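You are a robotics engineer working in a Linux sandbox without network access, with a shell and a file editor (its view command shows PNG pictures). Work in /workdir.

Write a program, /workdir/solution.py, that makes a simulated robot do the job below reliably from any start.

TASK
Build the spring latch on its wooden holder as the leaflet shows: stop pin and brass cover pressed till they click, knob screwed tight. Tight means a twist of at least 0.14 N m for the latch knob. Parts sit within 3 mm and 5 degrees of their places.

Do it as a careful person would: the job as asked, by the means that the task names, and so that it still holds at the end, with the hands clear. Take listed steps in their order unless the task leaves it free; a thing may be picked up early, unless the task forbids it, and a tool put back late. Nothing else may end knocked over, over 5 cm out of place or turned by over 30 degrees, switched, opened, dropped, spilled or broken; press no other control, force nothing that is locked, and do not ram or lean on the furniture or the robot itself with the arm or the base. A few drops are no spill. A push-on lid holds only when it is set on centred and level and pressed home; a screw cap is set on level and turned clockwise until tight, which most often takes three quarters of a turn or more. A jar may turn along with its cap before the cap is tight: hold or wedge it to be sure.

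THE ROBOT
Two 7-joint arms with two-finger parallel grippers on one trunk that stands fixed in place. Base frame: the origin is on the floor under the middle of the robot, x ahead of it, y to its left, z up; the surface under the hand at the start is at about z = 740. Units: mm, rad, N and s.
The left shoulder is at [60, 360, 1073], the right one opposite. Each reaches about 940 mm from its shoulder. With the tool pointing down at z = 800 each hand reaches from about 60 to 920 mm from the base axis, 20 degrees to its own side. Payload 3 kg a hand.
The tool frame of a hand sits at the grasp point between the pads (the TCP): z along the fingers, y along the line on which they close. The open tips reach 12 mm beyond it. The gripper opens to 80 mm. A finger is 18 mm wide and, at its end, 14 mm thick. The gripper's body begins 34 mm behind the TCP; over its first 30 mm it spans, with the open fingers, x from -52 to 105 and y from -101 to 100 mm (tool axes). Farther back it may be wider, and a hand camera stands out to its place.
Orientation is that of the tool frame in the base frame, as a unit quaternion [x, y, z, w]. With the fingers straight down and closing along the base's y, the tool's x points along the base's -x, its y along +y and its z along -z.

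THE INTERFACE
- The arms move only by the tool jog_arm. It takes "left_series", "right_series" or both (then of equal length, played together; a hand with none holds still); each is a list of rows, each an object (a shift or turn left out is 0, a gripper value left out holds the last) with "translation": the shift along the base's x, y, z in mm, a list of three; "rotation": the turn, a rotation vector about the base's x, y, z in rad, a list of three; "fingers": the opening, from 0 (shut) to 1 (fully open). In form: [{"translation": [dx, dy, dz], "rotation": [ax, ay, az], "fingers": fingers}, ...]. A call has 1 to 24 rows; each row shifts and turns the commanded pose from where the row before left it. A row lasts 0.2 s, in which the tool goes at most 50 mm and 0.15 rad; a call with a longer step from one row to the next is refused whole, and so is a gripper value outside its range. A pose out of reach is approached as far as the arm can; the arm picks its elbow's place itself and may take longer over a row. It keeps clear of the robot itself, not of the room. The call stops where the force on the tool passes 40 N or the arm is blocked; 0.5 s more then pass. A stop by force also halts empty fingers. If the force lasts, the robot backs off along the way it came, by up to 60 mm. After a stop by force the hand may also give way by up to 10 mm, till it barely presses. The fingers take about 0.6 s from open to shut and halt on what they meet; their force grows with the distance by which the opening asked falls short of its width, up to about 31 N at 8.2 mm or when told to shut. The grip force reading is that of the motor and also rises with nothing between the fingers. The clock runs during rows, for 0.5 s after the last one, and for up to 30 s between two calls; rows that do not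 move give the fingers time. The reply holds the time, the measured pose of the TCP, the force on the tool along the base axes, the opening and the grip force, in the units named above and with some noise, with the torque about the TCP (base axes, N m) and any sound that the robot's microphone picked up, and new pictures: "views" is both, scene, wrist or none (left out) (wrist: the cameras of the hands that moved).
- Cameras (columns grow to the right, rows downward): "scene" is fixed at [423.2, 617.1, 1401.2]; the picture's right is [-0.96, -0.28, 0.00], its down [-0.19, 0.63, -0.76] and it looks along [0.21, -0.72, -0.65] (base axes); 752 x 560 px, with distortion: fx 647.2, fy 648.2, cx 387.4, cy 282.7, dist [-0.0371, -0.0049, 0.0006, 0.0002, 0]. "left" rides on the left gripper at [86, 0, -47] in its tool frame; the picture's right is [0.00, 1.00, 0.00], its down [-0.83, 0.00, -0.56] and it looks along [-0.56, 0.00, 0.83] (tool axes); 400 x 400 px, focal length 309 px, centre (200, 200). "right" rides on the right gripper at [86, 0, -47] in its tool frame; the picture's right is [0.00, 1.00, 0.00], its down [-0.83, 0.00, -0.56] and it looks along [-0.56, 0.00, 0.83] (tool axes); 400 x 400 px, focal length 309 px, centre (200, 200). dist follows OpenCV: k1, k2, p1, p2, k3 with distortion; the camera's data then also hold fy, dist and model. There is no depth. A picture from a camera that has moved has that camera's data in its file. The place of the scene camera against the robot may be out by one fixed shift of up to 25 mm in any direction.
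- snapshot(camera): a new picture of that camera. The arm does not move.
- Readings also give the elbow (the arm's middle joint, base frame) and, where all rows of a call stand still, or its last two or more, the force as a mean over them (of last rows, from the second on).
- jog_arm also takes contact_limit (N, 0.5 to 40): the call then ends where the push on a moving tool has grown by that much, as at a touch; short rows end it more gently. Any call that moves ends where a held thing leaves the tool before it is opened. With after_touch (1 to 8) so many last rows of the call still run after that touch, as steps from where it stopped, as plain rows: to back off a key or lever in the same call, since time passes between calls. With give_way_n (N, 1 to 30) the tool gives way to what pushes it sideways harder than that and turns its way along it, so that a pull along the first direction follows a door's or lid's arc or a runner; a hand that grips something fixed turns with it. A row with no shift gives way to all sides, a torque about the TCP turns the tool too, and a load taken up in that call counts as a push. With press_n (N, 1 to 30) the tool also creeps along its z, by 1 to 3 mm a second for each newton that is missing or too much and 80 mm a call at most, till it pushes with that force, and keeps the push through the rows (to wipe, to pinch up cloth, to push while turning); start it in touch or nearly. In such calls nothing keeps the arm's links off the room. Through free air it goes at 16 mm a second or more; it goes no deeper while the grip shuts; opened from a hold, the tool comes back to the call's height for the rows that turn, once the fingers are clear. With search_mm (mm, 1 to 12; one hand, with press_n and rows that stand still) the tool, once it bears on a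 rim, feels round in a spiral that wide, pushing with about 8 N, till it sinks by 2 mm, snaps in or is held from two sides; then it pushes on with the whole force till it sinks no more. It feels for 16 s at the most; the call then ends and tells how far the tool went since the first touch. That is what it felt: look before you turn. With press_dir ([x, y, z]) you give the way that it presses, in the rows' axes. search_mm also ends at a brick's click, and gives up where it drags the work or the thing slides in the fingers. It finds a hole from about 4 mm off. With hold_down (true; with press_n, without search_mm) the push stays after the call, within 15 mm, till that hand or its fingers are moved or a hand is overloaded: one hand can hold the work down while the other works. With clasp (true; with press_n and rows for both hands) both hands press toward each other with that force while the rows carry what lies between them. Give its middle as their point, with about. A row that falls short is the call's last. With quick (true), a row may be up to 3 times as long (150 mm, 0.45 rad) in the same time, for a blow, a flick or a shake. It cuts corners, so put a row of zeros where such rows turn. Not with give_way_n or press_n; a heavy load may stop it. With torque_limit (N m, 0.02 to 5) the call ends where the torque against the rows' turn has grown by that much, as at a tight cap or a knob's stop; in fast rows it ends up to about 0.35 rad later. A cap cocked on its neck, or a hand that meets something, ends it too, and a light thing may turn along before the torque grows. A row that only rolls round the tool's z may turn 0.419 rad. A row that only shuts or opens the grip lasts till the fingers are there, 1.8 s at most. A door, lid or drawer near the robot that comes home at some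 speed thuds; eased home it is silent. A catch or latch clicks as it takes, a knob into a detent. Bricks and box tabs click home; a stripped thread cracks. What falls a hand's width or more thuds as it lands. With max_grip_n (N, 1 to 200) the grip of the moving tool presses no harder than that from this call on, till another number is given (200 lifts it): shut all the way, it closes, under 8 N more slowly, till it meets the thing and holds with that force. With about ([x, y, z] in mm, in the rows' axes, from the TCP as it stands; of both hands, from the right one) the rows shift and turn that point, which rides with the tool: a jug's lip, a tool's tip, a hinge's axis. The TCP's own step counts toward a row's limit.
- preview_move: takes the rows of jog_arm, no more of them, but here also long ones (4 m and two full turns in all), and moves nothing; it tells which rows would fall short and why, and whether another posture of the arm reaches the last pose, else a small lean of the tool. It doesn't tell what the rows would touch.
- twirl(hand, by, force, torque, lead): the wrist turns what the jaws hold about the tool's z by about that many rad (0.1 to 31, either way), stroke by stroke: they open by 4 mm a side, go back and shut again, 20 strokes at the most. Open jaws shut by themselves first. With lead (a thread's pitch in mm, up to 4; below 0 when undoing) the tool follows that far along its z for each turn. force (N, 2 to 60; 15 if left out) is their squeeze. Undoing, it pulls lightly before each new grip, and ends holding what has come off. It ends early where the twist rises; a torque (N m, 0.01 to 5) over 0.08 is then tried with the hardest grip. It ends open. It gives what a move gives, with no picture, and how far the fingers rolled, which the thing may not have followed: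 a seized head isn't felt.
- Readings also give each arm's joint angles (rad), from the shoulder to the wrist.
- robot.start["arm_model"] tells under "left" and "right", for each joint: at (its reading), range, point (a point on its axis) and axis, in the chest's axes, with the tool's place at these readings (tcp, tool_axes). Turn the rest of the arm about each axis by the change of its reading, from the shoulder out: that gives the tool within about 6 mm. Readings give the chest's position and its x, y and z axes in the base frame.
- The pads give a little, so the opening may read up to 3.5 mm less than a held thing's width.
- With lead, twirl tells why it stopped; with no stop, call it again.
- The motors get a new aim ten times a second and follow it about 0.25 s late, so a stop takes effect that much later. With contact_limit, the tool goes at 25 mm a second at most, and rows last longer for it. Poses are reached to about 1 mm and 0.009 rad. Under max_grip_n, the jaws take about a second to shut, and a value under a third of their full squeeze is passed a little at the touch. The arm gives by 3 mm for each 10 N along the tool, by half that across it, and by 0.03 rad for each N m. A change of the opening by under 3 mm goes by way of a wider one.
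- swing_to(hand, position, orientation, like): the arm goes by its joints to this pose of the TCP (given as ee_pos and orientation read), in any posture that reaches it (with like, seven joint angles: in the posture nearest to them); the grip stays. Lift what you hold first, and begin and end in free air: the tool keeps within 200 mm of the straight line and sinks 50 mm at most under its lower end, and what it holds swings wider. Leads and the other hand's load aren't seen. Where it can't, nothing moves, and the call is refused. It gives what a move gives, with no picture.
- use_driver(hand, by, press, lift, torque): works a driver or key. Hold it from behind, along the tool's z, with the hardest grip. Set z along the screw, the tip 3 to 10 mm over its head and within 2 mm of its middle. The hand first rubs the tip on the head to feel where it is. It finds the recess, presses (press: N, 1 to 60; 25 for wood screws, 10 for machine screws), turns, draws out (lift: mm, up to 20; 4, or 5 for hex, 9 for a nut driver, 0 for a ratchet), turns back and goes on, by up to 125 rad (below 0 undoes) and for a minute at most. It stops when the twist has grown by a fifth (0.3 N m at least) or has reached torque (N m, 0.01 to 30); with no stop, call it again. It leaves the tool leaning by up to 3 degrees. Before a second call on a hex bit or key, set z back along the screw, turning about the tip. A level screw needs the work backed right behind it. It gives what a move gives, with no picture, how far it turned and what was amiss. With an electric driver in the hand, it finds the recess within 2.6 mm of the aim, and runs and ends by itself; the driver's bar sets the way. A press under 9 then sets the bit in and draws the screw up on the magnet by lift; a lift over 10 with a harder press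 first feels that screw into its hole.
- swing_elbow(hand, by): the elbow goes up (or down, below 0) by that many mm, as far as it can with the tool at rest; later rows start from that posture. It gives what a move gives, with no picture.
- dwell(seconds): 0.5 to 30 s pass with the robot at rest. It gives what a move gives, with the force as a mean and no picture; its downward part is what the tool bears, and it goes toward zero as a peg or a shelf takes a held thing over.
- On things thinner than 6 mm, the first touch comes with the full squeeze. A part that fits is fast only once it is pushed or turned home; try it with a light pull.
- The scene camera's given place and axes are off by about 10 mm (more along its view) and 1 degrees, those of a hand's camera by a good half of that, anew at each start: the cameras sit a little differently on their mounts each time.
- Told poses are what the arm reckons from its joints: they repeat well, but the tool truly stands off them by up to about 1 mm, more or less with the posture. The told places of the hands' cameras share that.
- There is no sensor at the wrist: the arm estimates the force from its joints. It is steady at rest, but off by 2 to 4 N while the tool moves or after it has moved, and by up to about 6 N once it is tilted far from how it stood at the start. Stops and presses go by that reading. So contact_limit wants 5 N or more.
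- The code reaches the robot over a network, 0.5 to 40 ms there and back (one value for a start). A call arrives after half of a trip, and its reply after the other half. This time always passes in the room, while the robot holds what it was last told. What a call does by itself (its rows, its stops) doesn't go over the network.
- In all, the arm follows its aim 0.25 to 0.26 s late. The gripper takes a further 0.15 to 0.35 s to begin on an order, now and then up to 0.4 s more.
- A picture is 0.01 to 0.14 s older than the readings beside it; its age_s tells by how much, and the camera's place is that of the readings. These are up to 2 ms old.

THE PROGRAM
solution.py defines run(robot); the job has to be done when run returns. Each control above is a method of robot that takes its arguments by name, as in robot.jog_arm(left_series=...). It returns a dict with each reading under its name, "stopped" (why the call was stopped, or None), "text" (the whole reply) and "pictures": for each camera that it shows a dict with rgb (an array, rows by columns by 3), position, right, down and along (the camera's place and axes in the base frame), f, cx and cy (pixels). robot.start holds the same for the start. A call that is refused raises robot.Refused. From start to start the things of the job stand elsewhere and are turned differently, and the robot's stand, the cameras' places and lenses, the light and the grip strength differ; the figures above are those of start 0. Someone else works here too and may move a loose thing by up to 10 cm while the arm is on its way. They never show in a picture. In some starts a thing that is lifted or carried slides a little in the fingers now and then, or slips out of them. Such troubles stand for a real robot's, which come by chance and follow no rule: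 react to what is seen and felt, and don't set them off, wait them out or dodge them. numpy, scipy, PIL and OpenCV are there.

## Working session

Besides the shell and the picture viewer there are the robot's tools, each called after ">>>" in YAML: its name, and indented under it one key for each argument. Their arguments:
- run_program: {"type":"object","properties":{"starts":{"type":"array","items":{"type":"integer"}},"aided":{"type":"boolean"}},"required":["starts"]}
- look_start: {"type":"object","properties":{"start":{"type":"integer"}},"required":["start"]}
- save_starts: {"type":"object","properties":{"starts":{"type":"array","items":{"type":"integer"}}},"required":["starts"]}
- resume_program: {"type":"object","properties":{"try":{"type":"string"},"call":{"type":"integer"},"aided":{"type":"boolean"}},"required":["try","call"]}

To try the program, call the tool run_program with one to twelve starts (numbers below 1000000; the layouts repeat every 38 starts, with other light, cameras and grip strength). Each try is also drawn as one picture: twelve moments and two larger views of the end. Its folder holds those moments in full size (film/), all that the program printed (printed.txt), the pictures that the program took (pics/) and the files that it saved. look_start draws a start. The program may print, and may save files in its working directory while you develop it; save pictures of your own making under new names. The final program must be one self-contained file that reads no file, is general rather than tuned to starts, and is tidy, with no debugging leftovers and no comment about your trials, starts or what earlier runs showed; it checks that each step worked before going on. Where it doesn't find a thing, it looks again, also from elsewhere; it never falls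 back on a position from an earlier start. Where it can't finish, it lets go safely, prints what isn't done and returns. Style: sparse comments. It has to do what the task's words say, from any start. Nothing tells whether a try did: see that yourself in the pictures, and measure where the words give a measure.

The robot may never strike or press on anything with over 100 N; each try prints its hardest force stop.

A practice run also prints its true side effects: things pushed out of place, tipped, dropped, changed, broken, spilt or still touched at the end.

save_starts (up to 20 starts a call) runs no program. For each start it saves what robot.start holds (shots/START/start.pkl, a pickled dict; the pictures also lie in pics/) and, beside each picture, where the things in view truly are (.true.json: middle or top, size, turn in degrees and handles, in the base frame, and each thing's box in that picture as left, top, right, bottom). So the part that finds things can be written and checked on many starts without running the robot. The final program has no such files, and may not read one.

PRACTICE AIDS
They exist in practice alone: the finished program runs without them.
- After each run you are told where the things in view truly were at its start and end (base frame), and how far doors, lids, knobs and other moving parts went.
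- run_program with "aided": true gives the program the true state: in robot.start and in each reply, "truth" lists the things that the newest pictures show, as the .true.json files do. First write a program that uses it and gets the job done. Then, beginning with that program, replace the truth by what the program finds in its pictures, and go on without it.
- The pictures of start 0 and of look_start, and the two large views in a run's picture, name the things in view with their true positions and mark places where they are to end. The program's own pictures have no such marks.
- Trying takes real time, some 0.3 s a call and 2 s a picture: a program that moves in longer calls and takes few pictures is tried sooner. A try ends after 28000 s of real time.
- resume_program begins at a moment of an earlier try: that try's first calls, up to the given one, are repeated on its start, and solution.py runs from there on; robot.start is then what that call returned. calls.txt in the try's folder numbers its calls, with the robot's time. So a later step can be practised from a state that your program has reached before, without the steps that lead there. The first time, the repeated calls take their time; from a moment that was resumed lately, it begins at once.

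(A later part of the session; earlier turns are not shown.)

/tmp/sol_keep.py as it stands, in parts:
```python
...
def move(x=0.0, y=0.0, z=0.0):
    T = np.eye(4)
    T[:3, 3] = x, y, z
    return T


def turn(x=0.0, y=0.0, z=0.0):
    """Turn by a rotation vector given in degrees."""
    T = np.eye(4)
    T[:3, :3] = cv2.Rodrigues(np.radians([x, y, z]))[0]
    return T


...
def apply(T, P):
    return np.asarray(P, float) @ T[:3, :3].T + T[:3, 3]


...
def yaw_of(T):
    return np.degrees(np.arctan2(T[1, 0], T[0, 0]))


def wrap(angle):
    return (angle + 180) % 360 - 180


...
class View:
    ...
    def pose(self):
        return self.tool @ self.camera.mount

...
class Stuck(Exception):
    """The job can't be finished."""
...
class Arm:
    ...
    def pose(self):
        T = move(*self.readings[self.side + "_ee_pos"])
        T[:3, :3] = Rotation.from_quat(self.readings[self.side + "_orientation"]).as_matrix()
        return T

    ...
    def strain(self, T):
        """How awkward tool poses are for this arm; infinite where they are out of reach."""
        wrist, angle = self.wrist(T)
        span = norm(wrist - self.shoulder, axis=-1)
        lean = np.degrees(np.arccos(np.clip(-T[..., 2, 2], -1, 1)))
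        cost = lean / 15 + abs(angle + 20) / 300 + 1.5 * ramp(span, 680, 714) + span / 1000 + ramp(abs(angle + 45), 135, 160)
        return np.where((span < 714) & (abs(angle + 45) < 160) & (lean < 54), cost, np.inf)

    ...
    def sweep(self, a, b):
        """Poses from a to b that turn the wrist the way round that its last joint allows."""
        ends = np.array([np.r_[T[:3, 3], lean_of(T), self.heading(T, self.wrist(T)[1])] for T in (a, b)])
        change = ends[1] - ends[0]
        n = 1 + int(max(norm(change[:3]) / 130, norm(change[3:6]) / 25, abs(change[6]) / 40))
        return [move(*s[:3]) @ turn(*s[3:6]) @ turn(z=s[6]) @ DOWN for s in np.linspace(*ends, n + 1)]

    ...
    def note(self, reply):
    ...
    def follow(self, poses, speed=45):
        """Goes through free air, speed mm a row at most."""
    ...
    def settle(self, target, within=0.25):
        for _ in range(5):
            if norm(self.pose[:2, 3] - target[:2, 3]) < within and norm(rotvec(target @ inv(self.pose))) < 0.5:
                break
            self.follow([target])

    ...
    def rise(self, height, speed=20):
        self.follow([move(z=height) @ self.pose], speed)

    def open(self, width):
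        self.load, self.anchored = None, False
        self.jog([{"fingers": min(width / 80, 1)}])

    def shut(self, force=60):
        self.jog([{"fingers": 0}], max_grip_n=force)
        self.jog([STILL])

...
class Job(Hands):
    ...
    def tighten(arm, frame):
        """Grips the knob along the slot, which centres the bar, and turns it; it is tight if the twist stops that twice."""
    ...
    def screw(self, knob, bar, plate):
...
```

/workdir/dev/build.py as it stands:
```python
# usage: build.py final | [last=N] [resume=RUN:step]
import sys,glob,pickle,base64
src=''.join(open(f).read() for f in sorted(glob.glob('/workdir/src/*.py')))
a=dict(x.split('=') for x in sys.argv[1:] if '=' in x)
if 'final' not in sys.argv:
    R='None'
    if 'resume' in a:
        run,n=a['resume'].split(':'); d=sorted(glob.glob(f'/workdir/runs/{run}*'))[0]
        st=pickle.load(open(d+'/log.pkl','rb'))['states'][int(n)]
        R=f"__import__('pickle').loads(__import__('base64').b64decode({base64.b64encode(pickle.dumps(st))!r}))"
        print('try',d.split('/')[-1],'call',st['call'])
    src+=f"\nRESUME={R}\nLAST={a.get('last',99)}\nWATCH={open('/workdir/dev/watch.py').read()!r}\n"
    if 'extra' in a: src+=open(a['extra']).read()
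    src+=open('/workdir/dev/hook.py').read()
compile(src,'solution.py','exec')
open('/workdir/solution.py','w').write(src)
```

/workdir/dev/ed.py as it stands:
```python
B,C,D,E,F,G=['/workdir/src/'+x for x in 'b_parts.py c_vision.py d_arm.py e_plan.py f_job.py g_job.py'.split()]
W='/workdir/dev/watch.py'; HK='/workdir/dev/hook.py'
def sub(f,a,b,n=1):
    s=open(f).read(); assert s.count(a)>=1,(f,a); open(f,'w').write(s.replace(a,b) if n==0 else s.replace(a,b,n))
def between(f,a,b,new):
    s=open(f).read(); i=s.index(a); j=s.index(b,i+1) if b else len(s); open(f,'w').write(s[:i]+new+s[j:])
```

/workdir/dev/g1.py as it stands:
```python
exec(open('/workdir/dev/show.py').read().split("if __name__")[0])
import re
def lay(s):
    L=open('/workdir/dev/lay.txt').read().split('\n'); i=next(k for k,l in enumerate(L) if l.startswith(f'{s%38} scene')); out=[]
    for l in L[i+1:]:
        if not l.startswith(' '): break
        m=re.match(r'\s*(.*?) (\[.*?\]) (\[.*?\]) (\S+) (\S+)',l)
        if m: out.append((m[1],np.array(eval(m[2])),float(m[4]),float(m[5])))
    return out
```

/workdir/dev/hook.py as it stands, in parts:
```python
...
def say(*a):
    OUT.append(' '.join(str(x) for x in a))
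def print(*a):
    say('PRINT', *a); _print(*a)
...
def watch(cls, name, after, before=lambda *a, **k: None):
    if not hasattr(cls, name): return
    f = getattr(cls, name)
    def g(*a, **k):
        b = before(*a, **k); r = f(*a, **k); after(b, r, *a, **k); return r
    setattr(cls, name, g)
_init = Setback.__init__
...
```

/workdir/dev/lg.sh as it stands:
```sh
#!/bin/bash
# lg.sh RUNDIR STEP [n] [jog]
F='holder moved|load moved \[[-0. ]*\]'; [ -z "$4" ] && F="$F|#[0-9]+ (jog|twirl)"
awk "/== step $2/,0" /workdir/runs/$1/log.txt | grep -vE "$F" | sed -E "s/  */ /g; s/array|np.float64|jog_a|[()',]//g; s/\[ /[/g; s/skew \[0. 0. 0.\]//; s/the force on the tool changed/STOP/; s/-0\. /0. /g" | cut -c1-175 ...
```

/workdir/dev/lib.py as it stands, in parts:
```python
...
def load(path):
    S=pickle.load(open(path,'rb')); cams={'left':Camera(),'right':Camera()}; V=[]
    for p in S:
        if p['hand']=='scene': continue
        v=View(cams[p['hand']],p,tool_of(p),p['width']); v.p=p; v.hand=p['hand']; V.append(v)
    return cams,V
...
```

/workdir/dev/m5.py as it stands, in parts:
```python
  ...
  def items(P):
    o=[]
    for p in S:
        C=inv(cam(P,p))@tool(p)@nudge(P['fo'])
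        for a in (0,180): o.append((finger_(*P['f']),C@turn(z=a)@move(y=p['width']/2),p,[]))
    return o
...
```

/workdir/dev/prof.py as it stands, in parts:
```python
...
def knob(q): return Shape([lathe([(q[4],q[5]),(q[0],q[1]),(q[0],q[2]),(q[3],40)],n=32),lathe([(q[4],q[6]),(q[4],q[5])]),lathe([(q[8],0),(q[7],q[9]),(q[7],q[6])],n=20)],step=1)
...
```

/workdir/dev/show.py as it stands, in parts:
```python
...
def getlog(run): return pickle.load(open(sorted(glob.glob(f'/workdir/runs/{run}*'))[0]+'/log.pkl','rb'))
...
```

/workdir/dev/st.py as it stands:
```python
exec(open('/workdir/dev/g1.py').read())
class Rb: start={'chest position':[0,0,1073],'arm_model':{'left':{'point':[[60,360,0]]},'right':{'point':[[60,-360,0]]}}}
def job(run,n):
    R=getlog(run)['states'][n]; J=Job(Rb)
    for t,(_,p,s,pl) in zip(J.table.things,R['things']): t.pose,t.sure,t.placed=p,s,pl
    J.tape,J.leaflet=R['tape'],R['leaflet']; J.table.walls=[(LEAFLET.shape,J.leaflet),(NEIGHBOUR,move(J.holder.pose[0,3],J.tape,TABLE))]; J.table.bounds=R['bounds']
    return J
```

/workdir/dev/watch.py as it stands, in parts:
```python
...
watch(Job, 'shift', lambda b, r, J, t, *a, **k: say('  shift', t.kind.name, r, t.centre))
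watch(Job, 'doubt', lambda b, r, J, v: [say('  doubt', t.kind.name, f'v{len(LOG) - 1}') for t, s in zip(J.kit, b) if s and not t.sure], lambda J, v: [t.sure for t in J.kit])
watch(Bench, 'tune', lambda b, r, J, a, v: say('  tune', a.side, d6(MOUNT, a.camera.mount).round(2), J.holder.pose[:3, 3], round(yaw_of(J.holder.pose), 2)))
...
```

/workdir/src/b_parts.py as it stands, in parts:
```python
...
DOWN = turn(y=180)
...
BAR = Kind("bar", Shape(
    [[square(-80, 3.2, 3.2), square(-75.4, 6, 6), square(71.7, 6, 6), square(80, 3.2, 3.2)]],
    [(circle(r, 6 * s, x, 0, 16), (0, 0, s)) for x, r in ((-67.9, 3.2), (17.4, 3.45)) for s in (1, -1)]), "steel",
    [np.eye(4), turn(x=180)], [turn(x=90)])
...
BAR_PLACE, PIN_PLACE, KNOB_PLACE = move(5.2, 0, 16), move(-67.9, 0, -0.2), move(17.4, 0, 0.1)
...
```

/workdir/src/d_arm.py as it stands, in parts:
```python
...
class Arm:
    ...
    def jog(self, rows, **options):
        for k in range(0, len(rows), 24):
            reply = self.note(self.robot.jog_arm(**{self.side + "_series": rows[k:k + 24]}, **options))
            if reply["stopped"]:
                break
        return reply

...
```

>>> resume_program:
  try: "043_start26"
  call: 526

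```text
start 26: the program ran to its end; ended at 996 s after 24 calls; force stops 0; side effects: none; picture: runs/044_start26/film.png
truly, at the start (base frame, mm): latch plate middle [727.0, 26.0, 749.0], turned 68.0 degrees; nylon guide middle [581.0, 100.0, 753.0], turned 32.0 degrees; nylon guide middle [727.0, -195.0, 753.0], turned 133.0 degrees; coil spring middle [621.0, -166.0, 751.0], turned 85.0 degrees; latch bar middle [505.0, -149.0, 746.0], turned -98.0 degrees; brass cover middle [802.0, -298.0, 754.0], turned 92.0 degrees; latch knob middle [733.0, -328.0, 760.0], turned 52.0 degrees; stop pin middle [677.0, -229.0, 750.0], turned 9.0 degrees; nylon wheel middle [548.0, 250.0, 749.0], turned -90.0 degrees; rubber buffer middle [640.0, 249.0, 769.0], turned -90.0 degrees; knob board middle [570.0, -315.0, 749.0], turned -90.0 degrees; axle washer middle [690.0, 249.0, 770.0], turned -90.0 degrees; rubber buffer middle [640.0, 301.0, 769.0], turned -90.0 degrees; nylon wheel middle [540.0, 345.0, 749.0], turned -90.0 degrees; axle washer middle [690.0, 301.0, 770.0], turned -90.0 degrees; brass bush middle [740.0, 249.0, 773.0], turned -90.0 degrees
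truly, at the end (base frame, mm): latch plate middle [705.0, -120.0, 769.0], turned -91.0 degrees; nylon guide middle [706.0, -78.0, 776.0], turned 89.0 degrees; nylon guide middle [704.0, -162.0, 776.0], turned -91.0 degrees; coil spring middle [705.0, -110.0, 776.0], turned 89.0 degrees; latch bar middle [705.0, -125.0, 775.0], turned -92.0 degrees; brass cover middle [705.0, -120.0, 777.0], turned -91.0 degrees; latch knob middle [704.0, -142.0, 796.0], turned -94.0 degrees; stop pin middle [707.0, -57.0, 785.0], turned -35.0 degrees; knob board middle [570.0, -315.0, 749.0], turned -90.0 degrees; leaflet middle [979.0, -103.0, 873.0], turned -96.0 degrees; nylon wheel middle [540.0, 345.0, 749.0], turned -90.0 degrees; nylon wheel middle [548.0, 250.0, 749.0], turned -90.0 degrees; rubber buffer middle [640.0, 301.0, 769.0], turned -90.0 degrees; rubber buffer middle [640.0, 249.0, 769.0], turned -90.0 degrees; axle washer middle [690.0, 301.0, 770.0], turned -90.0 degrees; axle washer middle [690.0, 249.0, 770.0], turned -90.0 degrees
0]
left_force: [-0.3, 1.2, -0.3]
left_wrist_torque: [-0.12, -0.12, 0.09]
left_width: 18.9
left_gripper_force: 0.2
left_joint angles: [-0.255, -0.466, 0.265, 2.726, 0.148, 0.874, -0.115]
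left_elbow: [-3.0, 321.2, 1391.1]
right_ee_pos: [705.6, -142.2, 808.9]
right_orientation: [0.426, 0.905, -0.003, -0.001]
right_force: [-2.0, -3.9, 1.2]
right_wrist_torque: [0.36, -0.05, 0.04]
right_width: 27.4
right_gripper_force: 22.5
right_joint angles: [0.438, 0.759, -0.126, 1.655, 0.126, 0.74, 1.133]
right_elbow: [315.1, -251.9, 1246.1]
right joints allow a turn about the tool's z of: [1.222, -5.411]
chest position: [0.0, -0.1, 1072.9]
chest axes: [[1.0, 0.0, 0.0], [0.0, 1.0, 0.0001], [0.0, -0.0001, 1.0]]
start [0.34, -0.05, 0.03] 21.3 27.4 1.133 None None
open [0.27, -0.21, -0.19] 0.0 41.4 1.133 None None
back [0.13, -0.02, -0.22] 0.0 41.4 0.244 None None
shut [0.17, -0.13, -0.44] 22.0 27.2 0.246 None None
still [0.18, -0.11, -0.44] 21.5 27.2 0.246 None None
turn [0.06, -0.18, 0.3] 21.4 27.2 0.307 None None
turn [0.07, -0.18, 0.08] 21.7 27.4 0.382 None None
turn [0.03, -0.13, -0.08] 22.0 27.4 0.454 None None
turn [0.27, -0.13, -0.07] 22.3 27.4 0.527 None None
turn [-0.02, -0.16, 0.01] 22.0 27.2 0.595 None None
turn [0.26, -0.17, 0.26] 21.8 27.2 0.661 None None
turn [0.32, -0.08, 0.17] 22.0 27.4 0.737 None None
turn [0.2, -0.03, 0.03] 21.8 27.4 0.806 None None
open [0.08, -0.03, -0.23] 0.0 41.4 0.815 None None
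still [0.06, -0.15, -0.21] 0.1 41.4 0.815 None None
back [0.08, -0.32, -0.18] 0.0 41.4 0.286 None None
shut [-0.08, -0.16, -0.18] 22.0 27.2 0.286 None None
still [-0.04, -0.12, -0.15] 22.0 27.2 0.286 None None
lim [0.24, -0.21, -0.12] 21.4 27.4 0.312 None e grew by the amount asked; the commanded pose is now the measured one
lim [0.15, -0.12, -0.06] 22.1 27.4 0.456 None e grew by the amount asked; the commanded pose is now the measured one
lim [0.11, 0.0, -0.11] 22.2 27.4 0.651 None e grew by the amount asked; the commanded pose is now the measured one
open [0.09, 0.04, -0.05] 0.0 41.2 0.651 None None
twirl [0.05, -0.34, -0.06] 0.1 42.7 1.031 None the twist at the wrist rose to the torque asked for
the twist at the wrist rose to the torque asked for 0.297
twirl [0.24, -0.1, -0.1] 0.0 42.7 1.873 None None
None 2.007
```

```bash
cd /workdir && cat > /tmp/t.py <<'EOF'
exec(open('/workdir/dev/st.py').read())
for run in sorted(glob.glob('/workdir/runs/043*')+glob.glob('/workdir/runs/038*')):
    n=run.split('/')[-1]; L=getlog(n)['log']; th=L[-1]['things']
    if not th[5][3]: continue
    H,P,B=th[0][1],th[2][1],th[4][1]
    t=open(run+'/log.txt').read(); s=t[t.rfind('== step 8'):]
    g=re.findall(r"'max_gr': 60\} \[([^\]]*)\]",s)[-1].split()[:2]; e=re.findall(r"'torque': 0.3\} \[([^\]]*)\]",s)[-1].split()[:2]
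    print(n,'plate',apply(inv(H),P[:3,3])[:2],round(wrap(yaw_of(P)-yaw_of(H)),1),'bar',apply(inv(P),B[:3,3])[:2],'shut',g,'end',e)
EOF
python /tmp/t.py
```

```text
(no output)
```

```bash
cd /workdir && sed -i "s/if not th\[5\]\[3\]: continue/if not th[3][3]: continue/; s/th\[0\]\[1\],th\[2\]\[1\],th\[4\]\[1\]/th[0][1],th[2][1],th[4][1]/" /tmp/t.py && python - <<'EOF'
exec(open('/workdir/dev/st.py').read())
L=getlog('043_start8')['log']; print([(t[0],t[3]) for t in L[-1]['things']])
EOF
python /tmp/t.py
```

```text
[('wooden holder', True), ('knob board', False), ('plate', True), ('cover', True), ('bar', True), ('knob', False), ('guide', True), ('guide', True), ('stop pin', True), ('spring', True)]
038_start12 plate [-0.91 -0.32] -0.8 bar [3.55 0.13] shut ['21.5', '-0.8'] end ['21.6', '-1.1']
038_start13 plate [-1.34  0.28] -0.1 bar [3.4  0.52] shut ['21.4', '-0.4'] end ['21.2', '-0.8']
038_start15 plate [0.86 0.01] 0.1 bar [ 2.89 -0.05] shut ['23.3', '-0.'] end ['23.5', '-0.7']
038_start17 plate [-0.79 -0.1 ] -0.5 bar [ 3.9  -0.35] shut ['21.6', '-0.2'] end ['21.6', '-0.2']
038_start19 plate [-1.05  0.1 ] 0.1 bar [5.88 0.48] shut ['21.1', '-0.2'] end ['21.5', '-0.1']
038_start20 plate [-1.   -0.13] 0.0 bar [ 4.75 -0.05] shut ['22.1', '-0.2'] end ['22.3', '-0.7']
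038_start21 plate [-1.25  0.54] -0.3 bar [ 3.36 -0.55] shut ['21.1', '0.4'] end ['21.1', '0.5']
043_start22 plate [-1.19 -0.34] 0.2 bar [5.8  1.65] shut ['20.7', '-0.2'] end ['20.9', '-1.1']
043_start24 plate [-1.25 -0.04] -0.2 bar [3.57 0.64] shut ['21.5', '0.5'] end ['21.5', '-0.1']
043_start26 plate [-1.26  0.23] -0.0 bar [2.98 0.62] shut ['20.6', '0.5'] end ['21.', '0.3']
043_start27 plate [-1.29  0.38] -0.1 bar [3.27 0.26] shut ['21.3', '0.1'] end ['21.1', '-0.3']
043_start28 plate [-1.26  0.36] -0.3 bar [4.8  0.47] shut ['21.6', '0.2'] end ['21.3', '0.3']
043_start6 plate [-0.01  0.56] 0.2 bar [4.73 0.15] shut ['23.6', '0.3'] end ['23.9', '0.']
043_start7 plate [-1.22  0.06] 0.1 bar [3.89 0.7 ] shut ['20.9', '0.8'] end ['20.9', '-0.1']
043_start8 plate [-1.24 -0.2 ] -0.1 bar [6.45 0.4 ] shut ['20.8', '0.3'] end ['21.6', '0.1']
```

```bash
cd /workdir && cat > /tmp/e.py <<'EOF'
exec(open('/workdir/dev/ed.py').read())
between(G,'''        """Grips the knob along the slot''','''    def screw(self''','''        """Grips the knob along the slot, gives it a last hard turn and leaves the bar in its place."""
        tool = min((frame @ turn(z=a) @ DOWN for a in (90, -90)), key=lambda T: arm.strain(T) + arm.strain(T @ turn(z=30)))
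        arm.follow(arm.sweep(arm.pose, tool))
        arm.settle(tool)
        arm.shut()
        arm.jog([{"rotation": [0, 0, -0.04]}] * 10, torque_limit=0.3)
        arm.settle(move(*(tool - arm.pose)[:2, 3]) @ arm.pose, 0.4)
        arm.open(42)

''')
between(G,'''        seat = move(*(plate.pose @ BAR''','''        raise Stuck("the knob doesn't get tight")''','''        middle = (plate.pose + self.holder.pose) / 2 @ BAR_PLACE @ KNOB_PLACE
        seat, rolled = move(*middle[:2, 3], (knob.pose @ inv(arm.in_hand))[2, 3]), 0
        for _ in range(10):
            with suppress(Setback):
                over = move(z=max(0, 5.5 - rolled / 6.3)) @ seat
                arm.open(42)
                arm.settle(over @ turn(z=yaw_of(arm.pose @ DOWN)) @ DOWN)
                reply = arm.note(self.robot.twirl(hand=arm.side, by=11, force=15, torque=0.18, lead=1))
                rolled += reply["fingers rolled"]
                over[2, 3] = arm.pose[2, 3]
                if "torque" in str(reply["stopped"]):
                    self.tighten(arm, over @ turn(z=yaw_of(plate.pose)))
                    if rolled > 25 or reply["fingers rolled"] < 1:
                        return arm.rise(30, 10)
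''')
EOF
python /tmp/e.py; python - <<'EOF'
import pickle
s=pickle.load(open('/workdir/runs/043_start26/log.pkl','rb'))['states']; print({k:v['call'] for k,v in s.items()})
EOF
python dev/build.py resume=043_start26:28
```

```text
{0: 0, 1: 20, 11: 38, 2: 105, 3: 133, 4: 169, 5: 204, 6: 282, 7: 328, 8: 358, 18: 376, 28: 430}
try 043_start26 call 430
```

```bash
cd /workdir && python dev/build.py
```

```text
(no output)
```

>>> run_program:
  starts: [2,23,26,29,30,32,33,34,35,36,37]

```text
start 2: the program ran to its end; ended at 89 s after 23 calls; force stops 0; side effects: none; picture: runs/045_start2/film.png
truly, at the start (base frame, mm): latch plate middle [662.0, 231.0, 749.0], turned -63.0 degrees; nylon guide middle [542.0, 81.0, 753.0], turned -19.0 degrees; nylon guide middle [553.0, 149.0, 753.0], turned 76.0 degrees; coil spring middle [502.0, 244.0, 751.0], turned -20.0 degrees; latch bar middle [614.0, -54.0, 746.0], turned 163.0 degrees; brass cover middle [755.0, -56.0, 754.0], turned 93.0 degrees; latch knob middle [751.0, 112.0, 760.0], turned -63.0 degrees; stop pin middle [460.0, -22.0, 750.0], turned -117.0 degrees; nylon wheel middle [498.0, 400.0, 749.0], turned -90.0 degrees; rubber buffer middle [590.0, 399.0, 769.0], turned -90.0 degrees; rubber buffer middle [590.0, 451.0, 769.0], turned -90.0 degrees; axle washer middle [640.0, 399.0, 770.0], turned -90.0 degrees; nylon wheel middle [490.0, 495.0, 749.0], turned -90.0 degrees; axle washer middle [640.0, 451.0, 770.0], turned -90.0 degrees; knob board middle [520.0, -165.0, 749.0], turned -90.0 degrees; brass bush middle [690.0, 399.0, 773.0], turned -90.0 degrees
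truly, at the end (base frame, mm): latch plate middle [662.0, 231.0, 749.0], turned -63.0 degrees; nylon guide middle [542.0, 81.0, 753.0], turned -19.0 degrees; nylon guide middle [553.0, 149.0, 753.0], turned 76.0 degrees; coil spring middle [502.0, 244.0, 751.0], turned -20.0 degrees; latch bar middle [614.0, -54.0, 746.0], turned 163.0 degrees; brass cover middle [755.0, -56.0, 754.0], turned 93.0 degrees; latch knob middle [751.0, 112.0, 760.0], turned -63.0 degrees; stop pin middle [460.0, -22.0, 750.0], turned -117.0 degrees; nylon wheel middle [498.0, 400.0, 749.0], turned -90.0 degrees; nylon wheel middle [490.0, 495.0, 749.0], turned -90.0 degrees; knob board middle [520.0, -165.0, 749.0], turned -90.0 degrees; leaflet middle [912.0, -13.0, 873.0], turned -90.0 degrees
 after(b, r, *a, **k); return r
TypeError: <lambda>() takes 2 positional arguments but 3 were given

start 23: the program ran to its end; ended at 93 s after 24 calls; force stops 0; side effects: none; picture: runs/045_start23/film.png
truly, at the start (base frame, mm): latch plate middle [786.0, 163.0, 749.0], turned 111.0 degrees; nylon guide middle [572.0, 147.0, 753.0], turned 135.0 degrees; nylon guide middle [692.0, 112.0, 753.0], turned 95.0 degrees; coil spring middle [589.0, 253.0, 751.0], turned 153.0 degrees; latch bar middle [782.0, 339.0, 746.0], turned -176.0 degrees; brass cover middle [589.0, 68.0, 754.0], turned 37.0 degrees; latch knob middle [720.0, -147.0, 760.0], turned 170.0 degrees; stop pin middle [514.0, -220.0, 750.0], turned -140.0 degrees; knob board middle [570.0, -165.0, 749.0], turned -90.0 degrees; nylon wheel middle [548.0, 400.0, 749.0], turned -90.0 degrees; rubber buffer middle [640.0, 399.0, 769.0], turned -90.0 degrees; rubber buffer middle [640.0, 451.0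, 769.0], turned -90.0 degrees; nylon wheel middle [540.0, 495.0, 749.0], turned -90.0 degrees; axle washer middle [690.0, 399.0, 770.0], turned -90.0 degrees; axle washer middle [690.0, 451.0, 770.0], turned -90.0 degrees; brass bush middle [740.0, 399.0, 773.0], turned -90.0 degrees
truly, at the end (base frame, mm): latch plate middle [786.0, 163.0, 749.0], turned 111.0 degrees; nylon guide middle [572.0, 147.0, 753.0], turned 135.0 degrees; nylon guide middle [692.0, 112.0, 753.0], turned 95.0 degrees; coil spring middle [589.0, 253.0, 751.0], turned 153.0 degrees; latch bar middle [782.0, 339.0, 746.0], turned -176.0 degrees; brass cover middle [589.0, 68.0, 754.0], turned 37.0 degrees; latch knob middle [720.0, -147.0, 760.0], turned 170.0 degrees; stop pin middle [514.0, -220.0, 750.0], turned -140.0 degrees; leaflet middle [983.0, 84.0, 873.0], turned -82.0 degrees; brass bush middle [740.0, 399.0, 773.0], turned -90.0 degrees; axle washer middle [690.0, 399.0, 770.0], turned -90.0 degrees; axle board middle [715.0, 425.0, 756.0], turned -90.0 degrees; rubber buffer middle [640.0, 399.0, 769.0], turned -90.0 degrees; brass bush middle [740.0, 451.0, 773.0], turned -90.0 degrees; axle washer middle [690.0, 451.0, 770.0], turned -90.0 degrees; rubber buffer middle [640.0, 451.0, 769.0], turned -90.0 degrees
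 after(b, r, *a, **k); return r
TypeError: <lambda>() takes 2 positional arguments but 3 were given

start 26: the program ran to its end; ended at 89 s after 24 calls; force stops 0; side effects: none; picture: runs/045_start26/film.png
truly, at the start (base frame, mm): latch plate middle [727.0, 26.0, 749.0], turned 68.0 degrees; nylon guide middle [581.0, 100.0, 753.0], turned 32.0 degrees; nylon guide middle [727.0, -195.0, 753.0], turned 133.0 degrees; coil spring middle [621.0, -166.0, 751.0], turned 85.0 degrees; latch bar middle [505.0, -149.0, 746.0], turned -98.0 degrees; brass cover middle [802.0, -298.0, 754.0], turned 92.0 degrees; latch knob middle [733.0, -328.0, 760.0], turned 52.0 degrees; stop pin middle [677.0, -229.0, 750.0], turned 9.0 degrees; nylon wheel middle [548.0, 250.0, 749.0], turned -90.0 degrees; rubber buffer middle [640.0, 249.0, 769.0], turned -90.0 degrees; knob board middle [570.0, -315.0, 749.0], turned -90.0 degrees; axle washer middle [690.0, 249.0, 770.0], turned -90.0 degrees; rubber buffer middle [640.0, 301.0, 769.0], turned -90.0 degrees; nylon wheel middle [540.0, 345.0, 749.0], turned -90.0 degrees; axle washer middle [690.0, 301.0, 770.0], turned -90.0 degrees; brass bush middle [740.0, 249.0, 773.0], turned -90.0 degrees
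truly, at the end (base frame, mm): latch plate middle [727.0, 26.0, 749.0], turned 68.0 degrees; nylon guide middle [581.0, 100.0, 753.0], turned 32.0 degrees; nylon guide middle [727.0, -195.0, 753.0], turned 133.0 degrees; coil spring middle [621.0, -166.0, 751.0], turned 85.0 degrees; latch bar middle [505.0, -149.0, 746.0], turned -98.0 degrees; brass cover middle [802.0, -298.0, 754.0], turned 92.0 degrees; latch knob middle [733.0, -328.0, 760.0], turned 52.0 degrees; stop pin middle [677.0, -229.0, 750.0], turned 9.0 degrees; axle board middle [715.0, 275.0, 756.0], turned -90.0 degrees; leaflet middle [979.0, -103.0, 873.0], turned -96.0 degrees; knob board middle [570.0, -315.0, 749.0], turned -90.0 degrees
 after(b, r, *a, **k); return r
TypeError: <lambda>() takes 2 positional arguments but 3 were given

start 29: the program ran to its end; ended at 132 s after 36 calls; force stops 0; side effects: none; picture: runs/045_start29/film.png
truly, at the start (base frame, mm): latch plate middle [576.0, 98.0, 749.0], turned -50.0 degrees; nylon guide middle [666.0, 102.0, 753.0], turned 20.0 degrees; nylon guide middle [666.0, -66.0, 753.0], turned -30.0 degrees; coil spring middle [873.0, 206.0, 751.0], turned 6.0 degrees; latch bar middle [822.0, -151.0, 746.0], turned 83.0 degrees; brass cover middle [892.0, -153.0, 754.0], turned -91.0 degrees; latch knob middle [751.0, 98.0, 760.0], turned 3.0 degrees; stop pin middle [546.0, -184.0, 750.0], turned 28.0 degrees; rubber buffer middle [690.0, 399.0, 769.0], turned -90.0 degrees; nylon wheel middle [598.0, 400.0, 749.0], turned -90.0 degrees; rubber buffer middle [690.0, 451.0, 769.0], turned -90.0 degrees; axle washer middle [740.0, 399.0, 770.0], turned -90.0 degrees; axle washer middle [740.0, 451.0, 770.0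], turned -90.0 degrees; knob board middle [620.0, -165.0, 749.0], turned -90.0 degrees; nylon wheel middle [590.0, 495.0, 749.0], turned -90.0 degrees; brass bush middle [790.0, 399.0, 773.0], turned -90.0 degrees
truly, at the end (base frame, mm): latch plate middle [576.0, 98.0, 749.0], turned -50.0 degrees; nylon guide middle [666.0, 102.0, 753.0], turned 20.0 degrees; nylon guide middle [666.0, -66.0, 753.0], turned -30.0 degrees; coil spring middle [873.0, 206.0, 751.0], turned 6.0 degrees; latch bar middle [822.0, -151.0, 746.0], turned 83.0 degrees; brass cover middle [892.0, -153.0, 754.0], turned -91.0 degrees; latch knob middle [751.0, 98.0, 760.0], turned 3.0 degrees; stop pin middle [546.0, -184.0, 750.0], turned 28.0 degrees; leaflet middle [1051.0, 67.0, 873.0], turned -95.0 degrees; knob board middle [620.0, -165.0, 749.0], turned -90.0 degrees; brass bush middle [790.0, 399.0, 773.0], turned -90.0 degrees; axle bolt middle [840.0, 399.0, 765.0], turned -70.0 degrees; axle board middle [765.0, 425.0, 756.0], turned -90.0 degrees
 after(b, r, *a, **k); return r
TypeError: <lambda>() takes 2 positional arguments but 3 were given

start 30: the program ran to its end; ended at 90 s after 23 calls; force stops 0; side effects: none; picture: runs/045_start30/film.png
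truly, at the start (base frame, mm): latch plate middle [724.0, 327.0, 749.0], turned -137.0 degrees; nylon guide middle [733.0, 233.0, 753.0], turned 119.0 degrees; nylon guide middle [600.0, 228.0, 753.0], turned -136.0 degrees; coil spring middle [579.0, -5.0, 751.0], turned 68.0 degrees; latch bar middle [499.0, -117.0, 746.0], turned 83.0 degrees; brass cover middle [806.0, -27.0, 754.0], turned -23.0 degrees; latch knob middle [809.0, 56.0, 760.0], turned 10.0 degrees; stop pin middle [610.0, 140.0, 750.0], turned 106.0 degrees; nylon wheel middle [548.0, 450.0, 749.0], turned -90.0 degrees; rubber buffer middle [640.0, 449.0, 769.0], turned -90.0 degrees; knob board middle [570.0, -115.0, 749.0], turned -90.0 degrees; axle washer middle [690.0, 449.0, 770.0], turned -90.0 degrees; rubber buffer middle [640.0, 501.0, 769.0], turned -90.0 degrees; nylon wheel middle [540.0, 545.0, 749.0], turned -90.0 degrees; axle washer middle [690.0, 501.0, 770.0], turned -90.0 degrees; brass bush middle [740.0, 449.0, 773.0], turned -90.0 degrees
truly, at the end (base frame, mm): latch plate middle [724.0, 327.0, 749.0], turned -137.0 degrees; nylon guide middle [733.0, 233.0, 753.0], turned 119.0 degrees; nylon guide middle [600.0, 228.0, 753.0], turned -136.0 degrees; latch bar middle [499.0, -117.0, 746.0], turned 83.0 degrees; brass cover middle [806.0, -27.0, 754.0], turned -23.0 degrees; stop pin middle [610.0, 140.0, 750.0], turned 106.0 degrees; axle board middle [715.0, 475.0, 756.0], turned -90.0 degrees; leaflet middle [987.0, 56.0, 873.0], turned -92.0 degrees; knob board middle [570.0, -115.0, 749.0], turned -90.0 degrees; leaflet middle [964.0, 700.0, 873.0], turned -90.0 degrees
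 after(b, r, *a, **k); return r
TypeError: <lambda>() takes 2 positional arguments but 3 were given

start 32: the program ran to its end; ended at 90 s after 23 calls; force stops 0; side effects: none; picture: runs/045_start32/film.png
truly, at the start (base frame, mm): latch plate middle [709.0, 103.0, 749.0], turned -107.0 degrees; nylon guide middle [585.0, 198.0, 753.0], turned 178.0 degrees; nylon guide middle [823.0, -76.0, 753.0], turned 46.0 degrees; coil spring middle [534.0, 171.0, 751.0], turned 44.0 degrees; latch bar middle [545.0, -58.0, 746.0], turned 116.0 degrees; brass cover middle [676.0, -137.0, 754.0], turned 151.0 degrees; latch knob middle [606.0, 119.0, 760.0], turned -32.0 degrees; stop pin middle [726.0, -227.0, 750.0], turned 120.0 degrees; knob board middle [570.0, -215.0, 749.0], turned -90.0 degrees; rubber buffer middle [640.0, 349.0, 769.0], turned -90.0 degrees; nylon wheel middle [548.0, 350.0, 749.0], turned -90.0 degrees; axle washer middle [690.0, 349.0, 770.0], turned -90.0 degrees; rubber buffer middle [640.0, 401.0, 769.0], turned -90.0 degrees; brass bush middle [740.0, 349.0, 773.0], turned -90.0 degrees; axle washer middle [690.0, 401.0, 770.0], turned -90.0 degrees; axle board middle [715.0, 375.0, 756.0], turned -90.0 degrees
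truly, at the end (base frame, mm): latch plate middle [709.0, 103.0, 749.0], turned -107.0 degrees; nylon guide middle [823.0, -76.0, 753.0], turned 46.0 degrees; latch bar middle [545.0, -58.0, 746.0], turned 116.0 degrees; brass cover middle [676.0, -137.0, 754.0], turned 151.0 degrees; latch knob middle [606.0, 119.0, 760.0], turned -32.0 degrees; stop pin middle [726.0, -227.0, 750.0], turned 120.0 degrees; axle washer middle [690.0, 349.0, 770.0], turned -90.0 degrees; rubber buffer middle [640.0, 349.0, 769.0], turned -90.0 degrees; axle bolt middle [790.0, 349.0, 765.0], turned -70.0 degrees; axle board middle [715.0, 375.0, 756.0], turned -90.0 degrees; nylon wheel middle [548.0, 350.0, 749.0], turned -90.0 degrees; rubber buffer middle [640.0, 401.0, 769.0], turned -90.0 degrees; leaflet middle [994.0, -58.0, 873.0], turned -82.0 degrees; knob board middle [570.0, -215.0, 749.0], turned -90.0 degrees; nylon wheel middle [540.0, 445.0, 749.0], turned -90.0 degrees
 after(b, r, *a, **k); return r
TypeError: <lambda>() takes 2 positional arguments but 3 were given

start 33: the program ran to its end; ended at 126 s after 34 calls; force stops 0; side effects: none; picture: runs/045_start33/film.png
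truly, at the start (base frame, mm): latch plate middle [762.0, 163.0, 749.0], turned 38.0 degrees; nylon guide middle [589.0, 81.0, 753.0], turned -84.0 degrees; nylon guide middle [531.0, 119.0, 753.0], turned 68.0 degrees; coil spring middle [624.0, 244.0, 751.0], turned 113.0 degrees; latch bar middle [497.0, -74.0, 746.0], turned -107.0 degrees; brass cover middle [773.0, -147.0, 754.0], turned 69.0 degrees; latch knob middle [733.0, -39.0, 760.0], turned 162.0 degrees; stop pin middle [647.0, -60.0, 750.0], turned 112.0 degrees; rubber buffer middle [640.0, 399.0, 769.0], turned -90.0 degrees; nylon wheel middle [548.0, 400.0, 749.0], turned -90.0 degrees; rubber buffer middle [640.0, 451.0, 769.0], turned -90.0 degrees; axle washer middle [690.0, 399.0, 770.0], turned -90.0 degrees; axle washer middle [690.0, 451.0, 770.0], turned -90.0 degrees; nylon wheel middle [540.0, 495.0, 749.0], turned -90.0 degrees; brass bush middle [740.0, 399.0, 773.0], turned -90.0 degrees; knob board middle [570.0, -165.0, 749.0], turned -90.0 degrees
truly, at the end (base frame, mm): latch plate middle [762.0, 163.0, 749.0], turned 38.0 degrees; nylon guide middle [589.0, 81.0, 753.0], turned -84.0 degrees; nylon guide middle [531.0, 119.0, 753.0], turned 68.0 degrees; coil spring middle [624.0, 244.0, 751.0], turned 113.0 degrees; latch bar middle [497.0, -74.0, 746.0], turned -107.0 degrees; brass cover middle [773.0, -147.0, 754.0], turned 69.0 degrees; latch knob middle [733.0, -39.0, 760.0], turned 162.0 degrees; stop pin middle [647.0, -60.0, 750.0], turned 112.0 degrees; knob board middle [570.0, -165.0, 749.0], turned -90.0 degrees; leaflet middle [990.0, -12.0, 873.0], turned -81.0 degrees; nylon wheel middle [548.0, 400.0, 749.0], turned -90.0 degrees; nylon wheel middle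 [540.0, 495.0, 749.0], turned -90.0 degrees; rubber buffer middle [640.0, 399.0, 769.0], turned -90.0 degrees; rubber buffer middle [640.0, 451.0, 769.0], turned -90.0 degrees; axle washer middle [690.0, 399.0, 770.0], turned -90.0 degrees; axle washer middle [690.0, 451.0, 770.0], turned -90.0 degrees
 after(b, r, *a, **k); return r
TypeError: <lambda>() takes 2 positional arguments but 3 were given

start 34: the program ran to its end; ended at 93 s after 24 calls; force stops 0; side effects: none; picture: runs/045_start34/film.png
truly, at the start (base frame, mm): latch plate middle [607.0, 65.0, 749.0], turned -120.0 degrees; nylon guide middle [659.0, 163.0, 753.0], turned -95.0 degrees; nylon guide middle [526.0, 315.0, 753.0], turned -164.0 degrees; coil spring middle [656.0, 221.0, 751.0], turned 35.0 degrees; latch bar middle [757.0, 242.0, 746.0], turned 99.0 degrees; brass cover middle [842.0, 134.0, 754.0], turned 132.0 degrees; latch knob middle [788.0, -47.0, 760.0], turned -167.0 degrees; stop pin middle [712.0, -100.0, 750.0], turned -139.0 degrees; nylon wheel middle [598.0, 400.0, 749.0], turned -90.0 degrees; rubber buffer middle [690.0, 399.0, 769.0], turned -90.0 degrees; knob board middle [620.0, -165.0, 749.0], turned -90.0 degrees; nylon wheel middle [590.0, 495.0, 749.0], turned -90.0 degrees; rubber buffer middle [690.0, 451.0, 769.0], turned -90.0 degrees; axle washer middle [740.0, 399.0, 770.0], turned -90.0 degrees; axle washer middle [740.0, 451.0, 770.0], turned -90.0 degrees; brass bush middle [790.0, 399.0, 773.0], turned -90.0 degrees
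truly, at the end (base frame, mm): latch plate middle [607.0, 65.0, 749.0], turned -120.0 degrees; nylon guide middle [659.0, 163.0, 753.0], turned -95.0 degrees; nylon guide middle [526.0, 315.0, 753.0], turned -164.0 degrees; coil spring middle [656.0, 221.0, 751.0], turned 35.0 degrees; latch bar middle [757.0, 242.0, 746.0], turned 99.0 degrees; brass cover middle [842.0, 134.0, 754.0], turned 132.0 degrees; latch knob middle [788.0, -47.0, 760.0], turned -167.0 degrees; stop pin middle [712.0, -100.0, 750.0], turned -139.0 degrees; knob board middle [620.0, -165.0, 749.0], turned -90.0 degrees; nylon wheel middle [598.0, 400.0, 749.0], turned -90.0 degrees; rubber buffer middle [690.0, 399.0, 769.0], turned -90.0 degrees; axle washer middle [740.0, 399.0, 770.0], turned -90.0 degrees; brass bush middle [790.0, 399.0, 773.0], turned -90.0 degrees; rubber buffer middle [690.0, 451.0, 769.0], turned -90.0 degrees; axle board middle [765.0, 425.0, 756.0], turned -90.0 degrees; axle bolt middle [840.0, 399.0, 765.0], turned -70.0 degrees
 after(b, r, *a, **k); return r
TypeError: <lambda>() takes 2 positional arguments but 3 were given

start 35: the program ran to its end; ended at 91 s after 24 calls; force stops 0; side effects: none; picture: runs/045_start35/film.png
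truly, at the start (base frame, mm): latch plate middle [698.0, 279.0, 749.0], turned 92.0 degrees; nylon guide middle [495.0, 160.0, 753.0], turned 96.0 degrees; nylon guide middle [793.0, -83.0, 753.0], turned -77.0 degrees; coil spring middle [796.0, 184.0, 751.0], turned -123.0 degrees; latch bar middle [646.0, -57.0, 746.0], turned -6.0 degrees; brass cover middle [830.0, -141.0, 754.0], turned 3.0 degrees; latch knob middle [682.0, 124.0, 760.0], turned -82.0 degrees; stop pin middle [508.0, -227.0, 750.0], turned 82.0 degrees; rubber buffer middle [640.0, 399.0, 769.0], turned -90.0 degrees; axle washer middle [690.0, 399.0, 770.0], turned -90.0 degrees; nylon wheel middle [548.0, 400.0, 749.0], turned -90.0 degrees; brass bush middle [740.0, 399.0, 773.0], turned -90.0 degrees; rubber buffer middle [640.0, 451.0, 769.0], turned -90.0 degrees; axle washer middle [690.0, 451.0, 770.0], turned -90.0 degrees; knob board middle [570.0, -165.0, 749.0], turned -90.0 degrees; axle board middle [715.0, 425.0, 756.0], turned -90.0 degrees
truly, at the end (base frame, mm): latch plate middle [698.0, 279.0, 749.0], turned 92.0 degrees; nylon guide middle [495.0, 160.0, 753.0], turned 96.0 degrees; nylon guide middle [793.0, -83.0, 753.0], turned -77.0 degrees; coil spring middle [796.0, 184.0, 751.0], turned -123.0 degrees; latch bar middle [646.0, -57.0, 746.0], turned -6.0 degrees; brass cover middle [830.0, -141.0, 754.0], turned 3.0 degrees; latch knob middle [682.0, 124.0, 760.0], turned -82.0 degrees; stop pin middle [508.0, -227.0, 750.0], turned 82.0 degrees; axle washer middle [690.0, 399.0, 770.0], turned -90.0 degrees; brass bush middle [740.0, 399.0, 773.0], turned -90.0 degrees; axle bolt middle [790.0, 399.0, 765.0], turned -70.0 degrees; axle board middle [715.0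, 425.0, 756.0], turned -90.0 degrees; nylon wheel middle [548.0, 400.0, 749.0], turned -90.0 degrees; leaflet middle [936.0, 164.0, 873.0], turned -90.0 degrees; nylon wheel middle [540.0, 495.0, 749.0], turned -90.0 degrees; knob board middle [570.0, -165.0, 749.0], turned -90.0 degrees
 after(b, r, *a, **k); return r
TypeError: <lambda>() takes 2 positional arguments but 3 were given

start 36: the program ran to its end; ended at 89 s after 23 calls; force stops 0; side effects: none; picture: runs/045_start36/film.png
truly, at the start (base frame, mm): latch plate middle [600.0, 190.0, 749.0], turned -22.0 degrees; nylon guide middle [831.0, 60.0, 753.0], turned 130.0 degrees; nylon guide middle [499.0, 125.0, 753.0], turned -90.0 degrees; coil spring middle [479.0, 3.0, 751.0], turned 52.0 degrees; latch bar middle [592.0, 33.0, 746.0], turned 142.0 degrees; brass cover middle [718.0, -196.0, 754.0], turned 43.0 degrees; latch knob middle [564.0, -113.0, 760.0], turned 32.0 degrees; stop pin middle [505.0, -142.0, 750.0], turned 6.0 degrees; knob board middle [570.0, -265.0, 749.0], turned -90.0 degrees; nylon wheel middle [548.0, 300.0, 749.0], turned -90.0 degrees; rubber buffer middle [640.0, 299.0, 769.0], turned -90.0 degrees; rubber buffer middle [640.0, 351.0, 769.0], turned -90.0 degrees; axle washer middle [690.0, 299.0, 770.0], turned -90.0 degrees; nylon wheel middle [540.0, 395.0, 749.0], turned -90.0 degrees; axle washer middle [690.0, 351.0, 770.0], turned -90.0 degrees; brass bush middle [740.0, 299.0, 773.0], turned -90.0 degrees
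truly, at the end (base frame, mm): latch plate middle [600.0, 190.0, 749.0], turned -22.0 degrees; nylon guide middle [831.0, 60.0, 753.0], turned 130.0 degrees; latch bar middle [592.0, 33.0, 746.0], turned 142.0 degrees; brass cover middle [718.0, -196.0, 754.0], turned 43.0 degrees; nylon wheel middle [548.0, 300.0, 749.0], turned -90.0 degrees; brass bush middle [740.0, 299.0, 773.0], turned -90.0 degrees; axle board middle [715.0, 325.0, 756.0], turned -90.0 degrees; axle bolt middle [790.0, 299.0, 765.0], turned -70.0 degrees; axle bolt middle [790.0, 351.0, 765.0], turned -90.0 degrees; knob board middle [570.0, -265.0, 749.0], turned -90.0 degrees; leaflet middle [997.0, 15.0, 873.0], turned -90.0 degrees
 after(b, r, *a, **k); return r
TypeError: <lambda>() takes 2 positional arguments but 3 were given

start 37: the program ran to its end; ended at 93 s after 24 calls; force stops 0; side effects: none; picture: runs/045_start37/film.png
truly, at the start (base frame, mm): latch plate middle [750.0, 119.0, 749.0], turned 107.0 degrees; nylon guide middle [577.0, 14.0, 753.0], turned 97.0 degrees; nylon guide middle [716.0, -213.0, 753.0], turned -166.0 degrees; coil spring middle [877.0, -24.0, 751.0], turned -66.0 degrees; latch bar middle [725.0, 27.0, 746.0], turned 176.0 degrees; brass cover middle [835.0, -162.0, 754.0], turned 83.0 degrees; latch knob middle [695.0, -162.0, 760.0], turned -109.0 degrees; stop pin middle [673.0, -316.0, 750.0], turned -73.0 degrees; knob board middle [620.0, -265.0, 749.0], turned -90.0 degrees; nylon wheel middle [598.0, 300.0, 749.0], turned -90.0 degrees; rubber buffer middle [690.0, 299.0, 769.0], turned -90.0 degrees; rubber buffer middle [690.0, 351.0, 769.0], turned -90.0 degrees; nylon wheel middle [590.0, 395.0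, 749.0], turned -90.0 degrees; axle washer middle [740.0, 299.0, 770.0], turned -90.0 degrees; axle washer middle [740.0, 351.0, 770.0], turned -90.0 degrees; brass bush middle [790.0, 299.0, 773.0], turned -90.0 degrees
truly, at the end (base frame, mm): latch plate middle [750.0, 119.0, 749.0], turned 107.0 degrees; nylon guide middle [577.0, 14.0, 753.0], turned 97.0 degrees; nylon guide middle [716.0, -213.0, 753.0], turned -166.0 degrees; coil spring middle [877.0, -24.0, 751.0], turned -66.0 degrees; latch bar middle [725.0, 27.0, 746.0], turned 176.0 degrees; brass cover middle [835.0, -162.0, 754.0], turned 83.0 degrees; latch knob middle [695.0, -162.0, 760.0], turned -109.0 degrees; stop pin middle [673.0, -316.0, 750.0], turned -73.0 degrees; leaflet middle [1027.0, -62.0, 873.0], turned -93.0 degrees; knob board middle [620.0, -265.0, 749.0], turned -90.0 degrees
 after(b, r, *a, **k); return r
TypeError: <lambda>() takes 2 positional arguments but 3 were given
```

```bash
cd /workdir && cat > /tmp/e.py <<'EOF'
exec(open('/workdir/dev/ed.py').read())
sub(W,"watch(Job, 'doubt', lambda b, r, J, v:","watch(Job, 'doubt', lambda b, r, J, v, *a:")
sub(W,"lambda J, v: [t.sure for t in J.kit])","lambda J, v, *a: [t.sure for t in J.kit])")
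sub(HK,"""        b = before(*a, **k); r = f(*a, **k); after(b, r, *a, **k); return r
""","""        b = None
        try: b = before(*a, **k)
        except Exception as e: say('HOOKERR', name, e)
        r = f(*a, **k)
        try: after(b, r, *a, **k)
        except Exception as e: say('HOOKERR', name, e)
        return r
""")
EOF
python /tmp/e.py; python dev/build.py; python -m pyflakes solution.py 2>/dev/null | head -5
```

```text
(no output)
```

>>> run_program:
  starts: [2]

```text
start 2: the program ran to its end; ended at 630 s after 324 calls; force stops 0; side effects: none; picture: runs/046_start2/film.png
truly, at the start (base frame, mm): latch plate middle [662.0, 231.0, 749.0], turned -63.0 degrees; nylon guide middle [542.0, 81.0, 753.0], turned -19.0 degrees; nylon guide middle [553.0, 149.0, 753.0], turned 76.0 degrees; coil spring middle [502.0, 244.0, 751.0], turned -20.0 degrees; latch bar middle [614.0, -54.0, 746.0], turned 163.0 degrees; brass cover middle [755.0, -56.0, 754.0], turned 93.0 degrees; latch knob middle [751.0, 112.0, 760.0], turned -63.0 degrees; stop pin middle [460.0, -22.0, 750.0], turned -117.0 degrees; nylon wheel middle [498.0, 400.0, 749.0], turned -90.0 degrees; rubber buffer middle [590.0, 399.0, 769.0], turned -90.0 degrees; rubber buffer middle [590.0, 451.0, 769.0], turned -90.0 degrees; axle washer middle [640.0, 399.0, 770.0], turned -90.0 degrees; nylon wheel middle [490.0, 495.0, 749.0], turned -90.0 degrees; axle washer middle [640.0, 451.0, 770.0], turned -90.0 degrees; knob board middle [520.0, -165.0, 749.0], turned -90.0 degrees; brass bush middle [690.0, 399.0, 773.0], turned -90.0 degrees
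truly, at the end (base frame, mm): latch plate middle [655.0, 30.0, 769.0], turned -91.0 degrees; coil spring middle [655.0, 40.0, 776.0], turned -90.0 degrees; latch bar middle [655.0, 26.0, 775.0], turned -92.0 degrees; brass cover middle [655.0, 30.0, 777.0], turned -91.0 degrees; latch knob middle [654.0, 9.0, 796.0], turned 138.0 degrees; stop pin middle [657.0, 94.0, 785.0], turned -148.0 degrees; nylon wheel middle [498.0, 400.0, 749.0], turned -90.0 degrees; rubber buffer middle [590.0, 399.0, 769.0], turned -90.0 degrees; nylon wheel middle [490.0, 495.0, 749.0], turned -90.0 degrees; rubber buffer middle [590.0, 451.0, 769.0], turned -90.0 degrees; axle washer middle [640.0, 399.0, 770.0], turned -90.0 degrees; axle washer middle [640.0, 451.0, 770.0], turned -90.0 degrees; knob board middle [520.0, -165.0, 749.0], turned -90.0 degrees; brass bush middle [690.0, 399.0, 773.0], turned -90.0 degrees; axle board middle [665.0, 425.0, 756.0], turned -90.0 degrees; brass bush middle [690.0, 451.0, 773.0], turned -90.0 degrees
```

```bash
cd /workdir && dev/lg.sh 046_start2 8 30 j | cut -c1-170 | tail -9; grep -c HOOKERR runs/046_start2/log.txt
```

```text
 #291  l {press_: 6} [20.6 0.2 74.7] F [1. 0.1 5. ] w 27.1 
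 #292  l {press_: 6} [20.8 -0.9 74.4] F [2. -0.2 4.1] w 27.1 
 #299 twirl l {by: 11 force: 15 torque: 0.18 lead: 1} [20.7 -0.2 72.3] F [1.5 0.4 1.1] w 42.4 T0.10 {fingers rolled: 10.996 strokes: 5} 
 #306 twirl l {by: 11 force: 15 torque: 0.18 lead: 1} [20.3 -1.7 69.8] F [0.6 1.1 0.3] w 42.4 T0.19 {fingers rolled: 10.996 strokes: 5} 
 #309 twirl l {by: 11 force: 15 torque: 0.18 lead: 1} [21.3 -1.2 68.1] F [0.2 1. 1.2] w 42.6 T0.02 {fingers rolled: 10.245 strokes: 6} the twist at the wrist rose to
 #316  l {max_gr: 60} [21.2 -1. 68.5] F [0.2 0.2 1.1] w 27.1 
 #318  l {torque: 0.3} [21.2 -0.5 68.5] F [1.5 -0.1 1.1] w 27.1 T0.07 the torque grew by the amount
 cpu 1
== end call 324 clock 629.6 cpu 81
0
```

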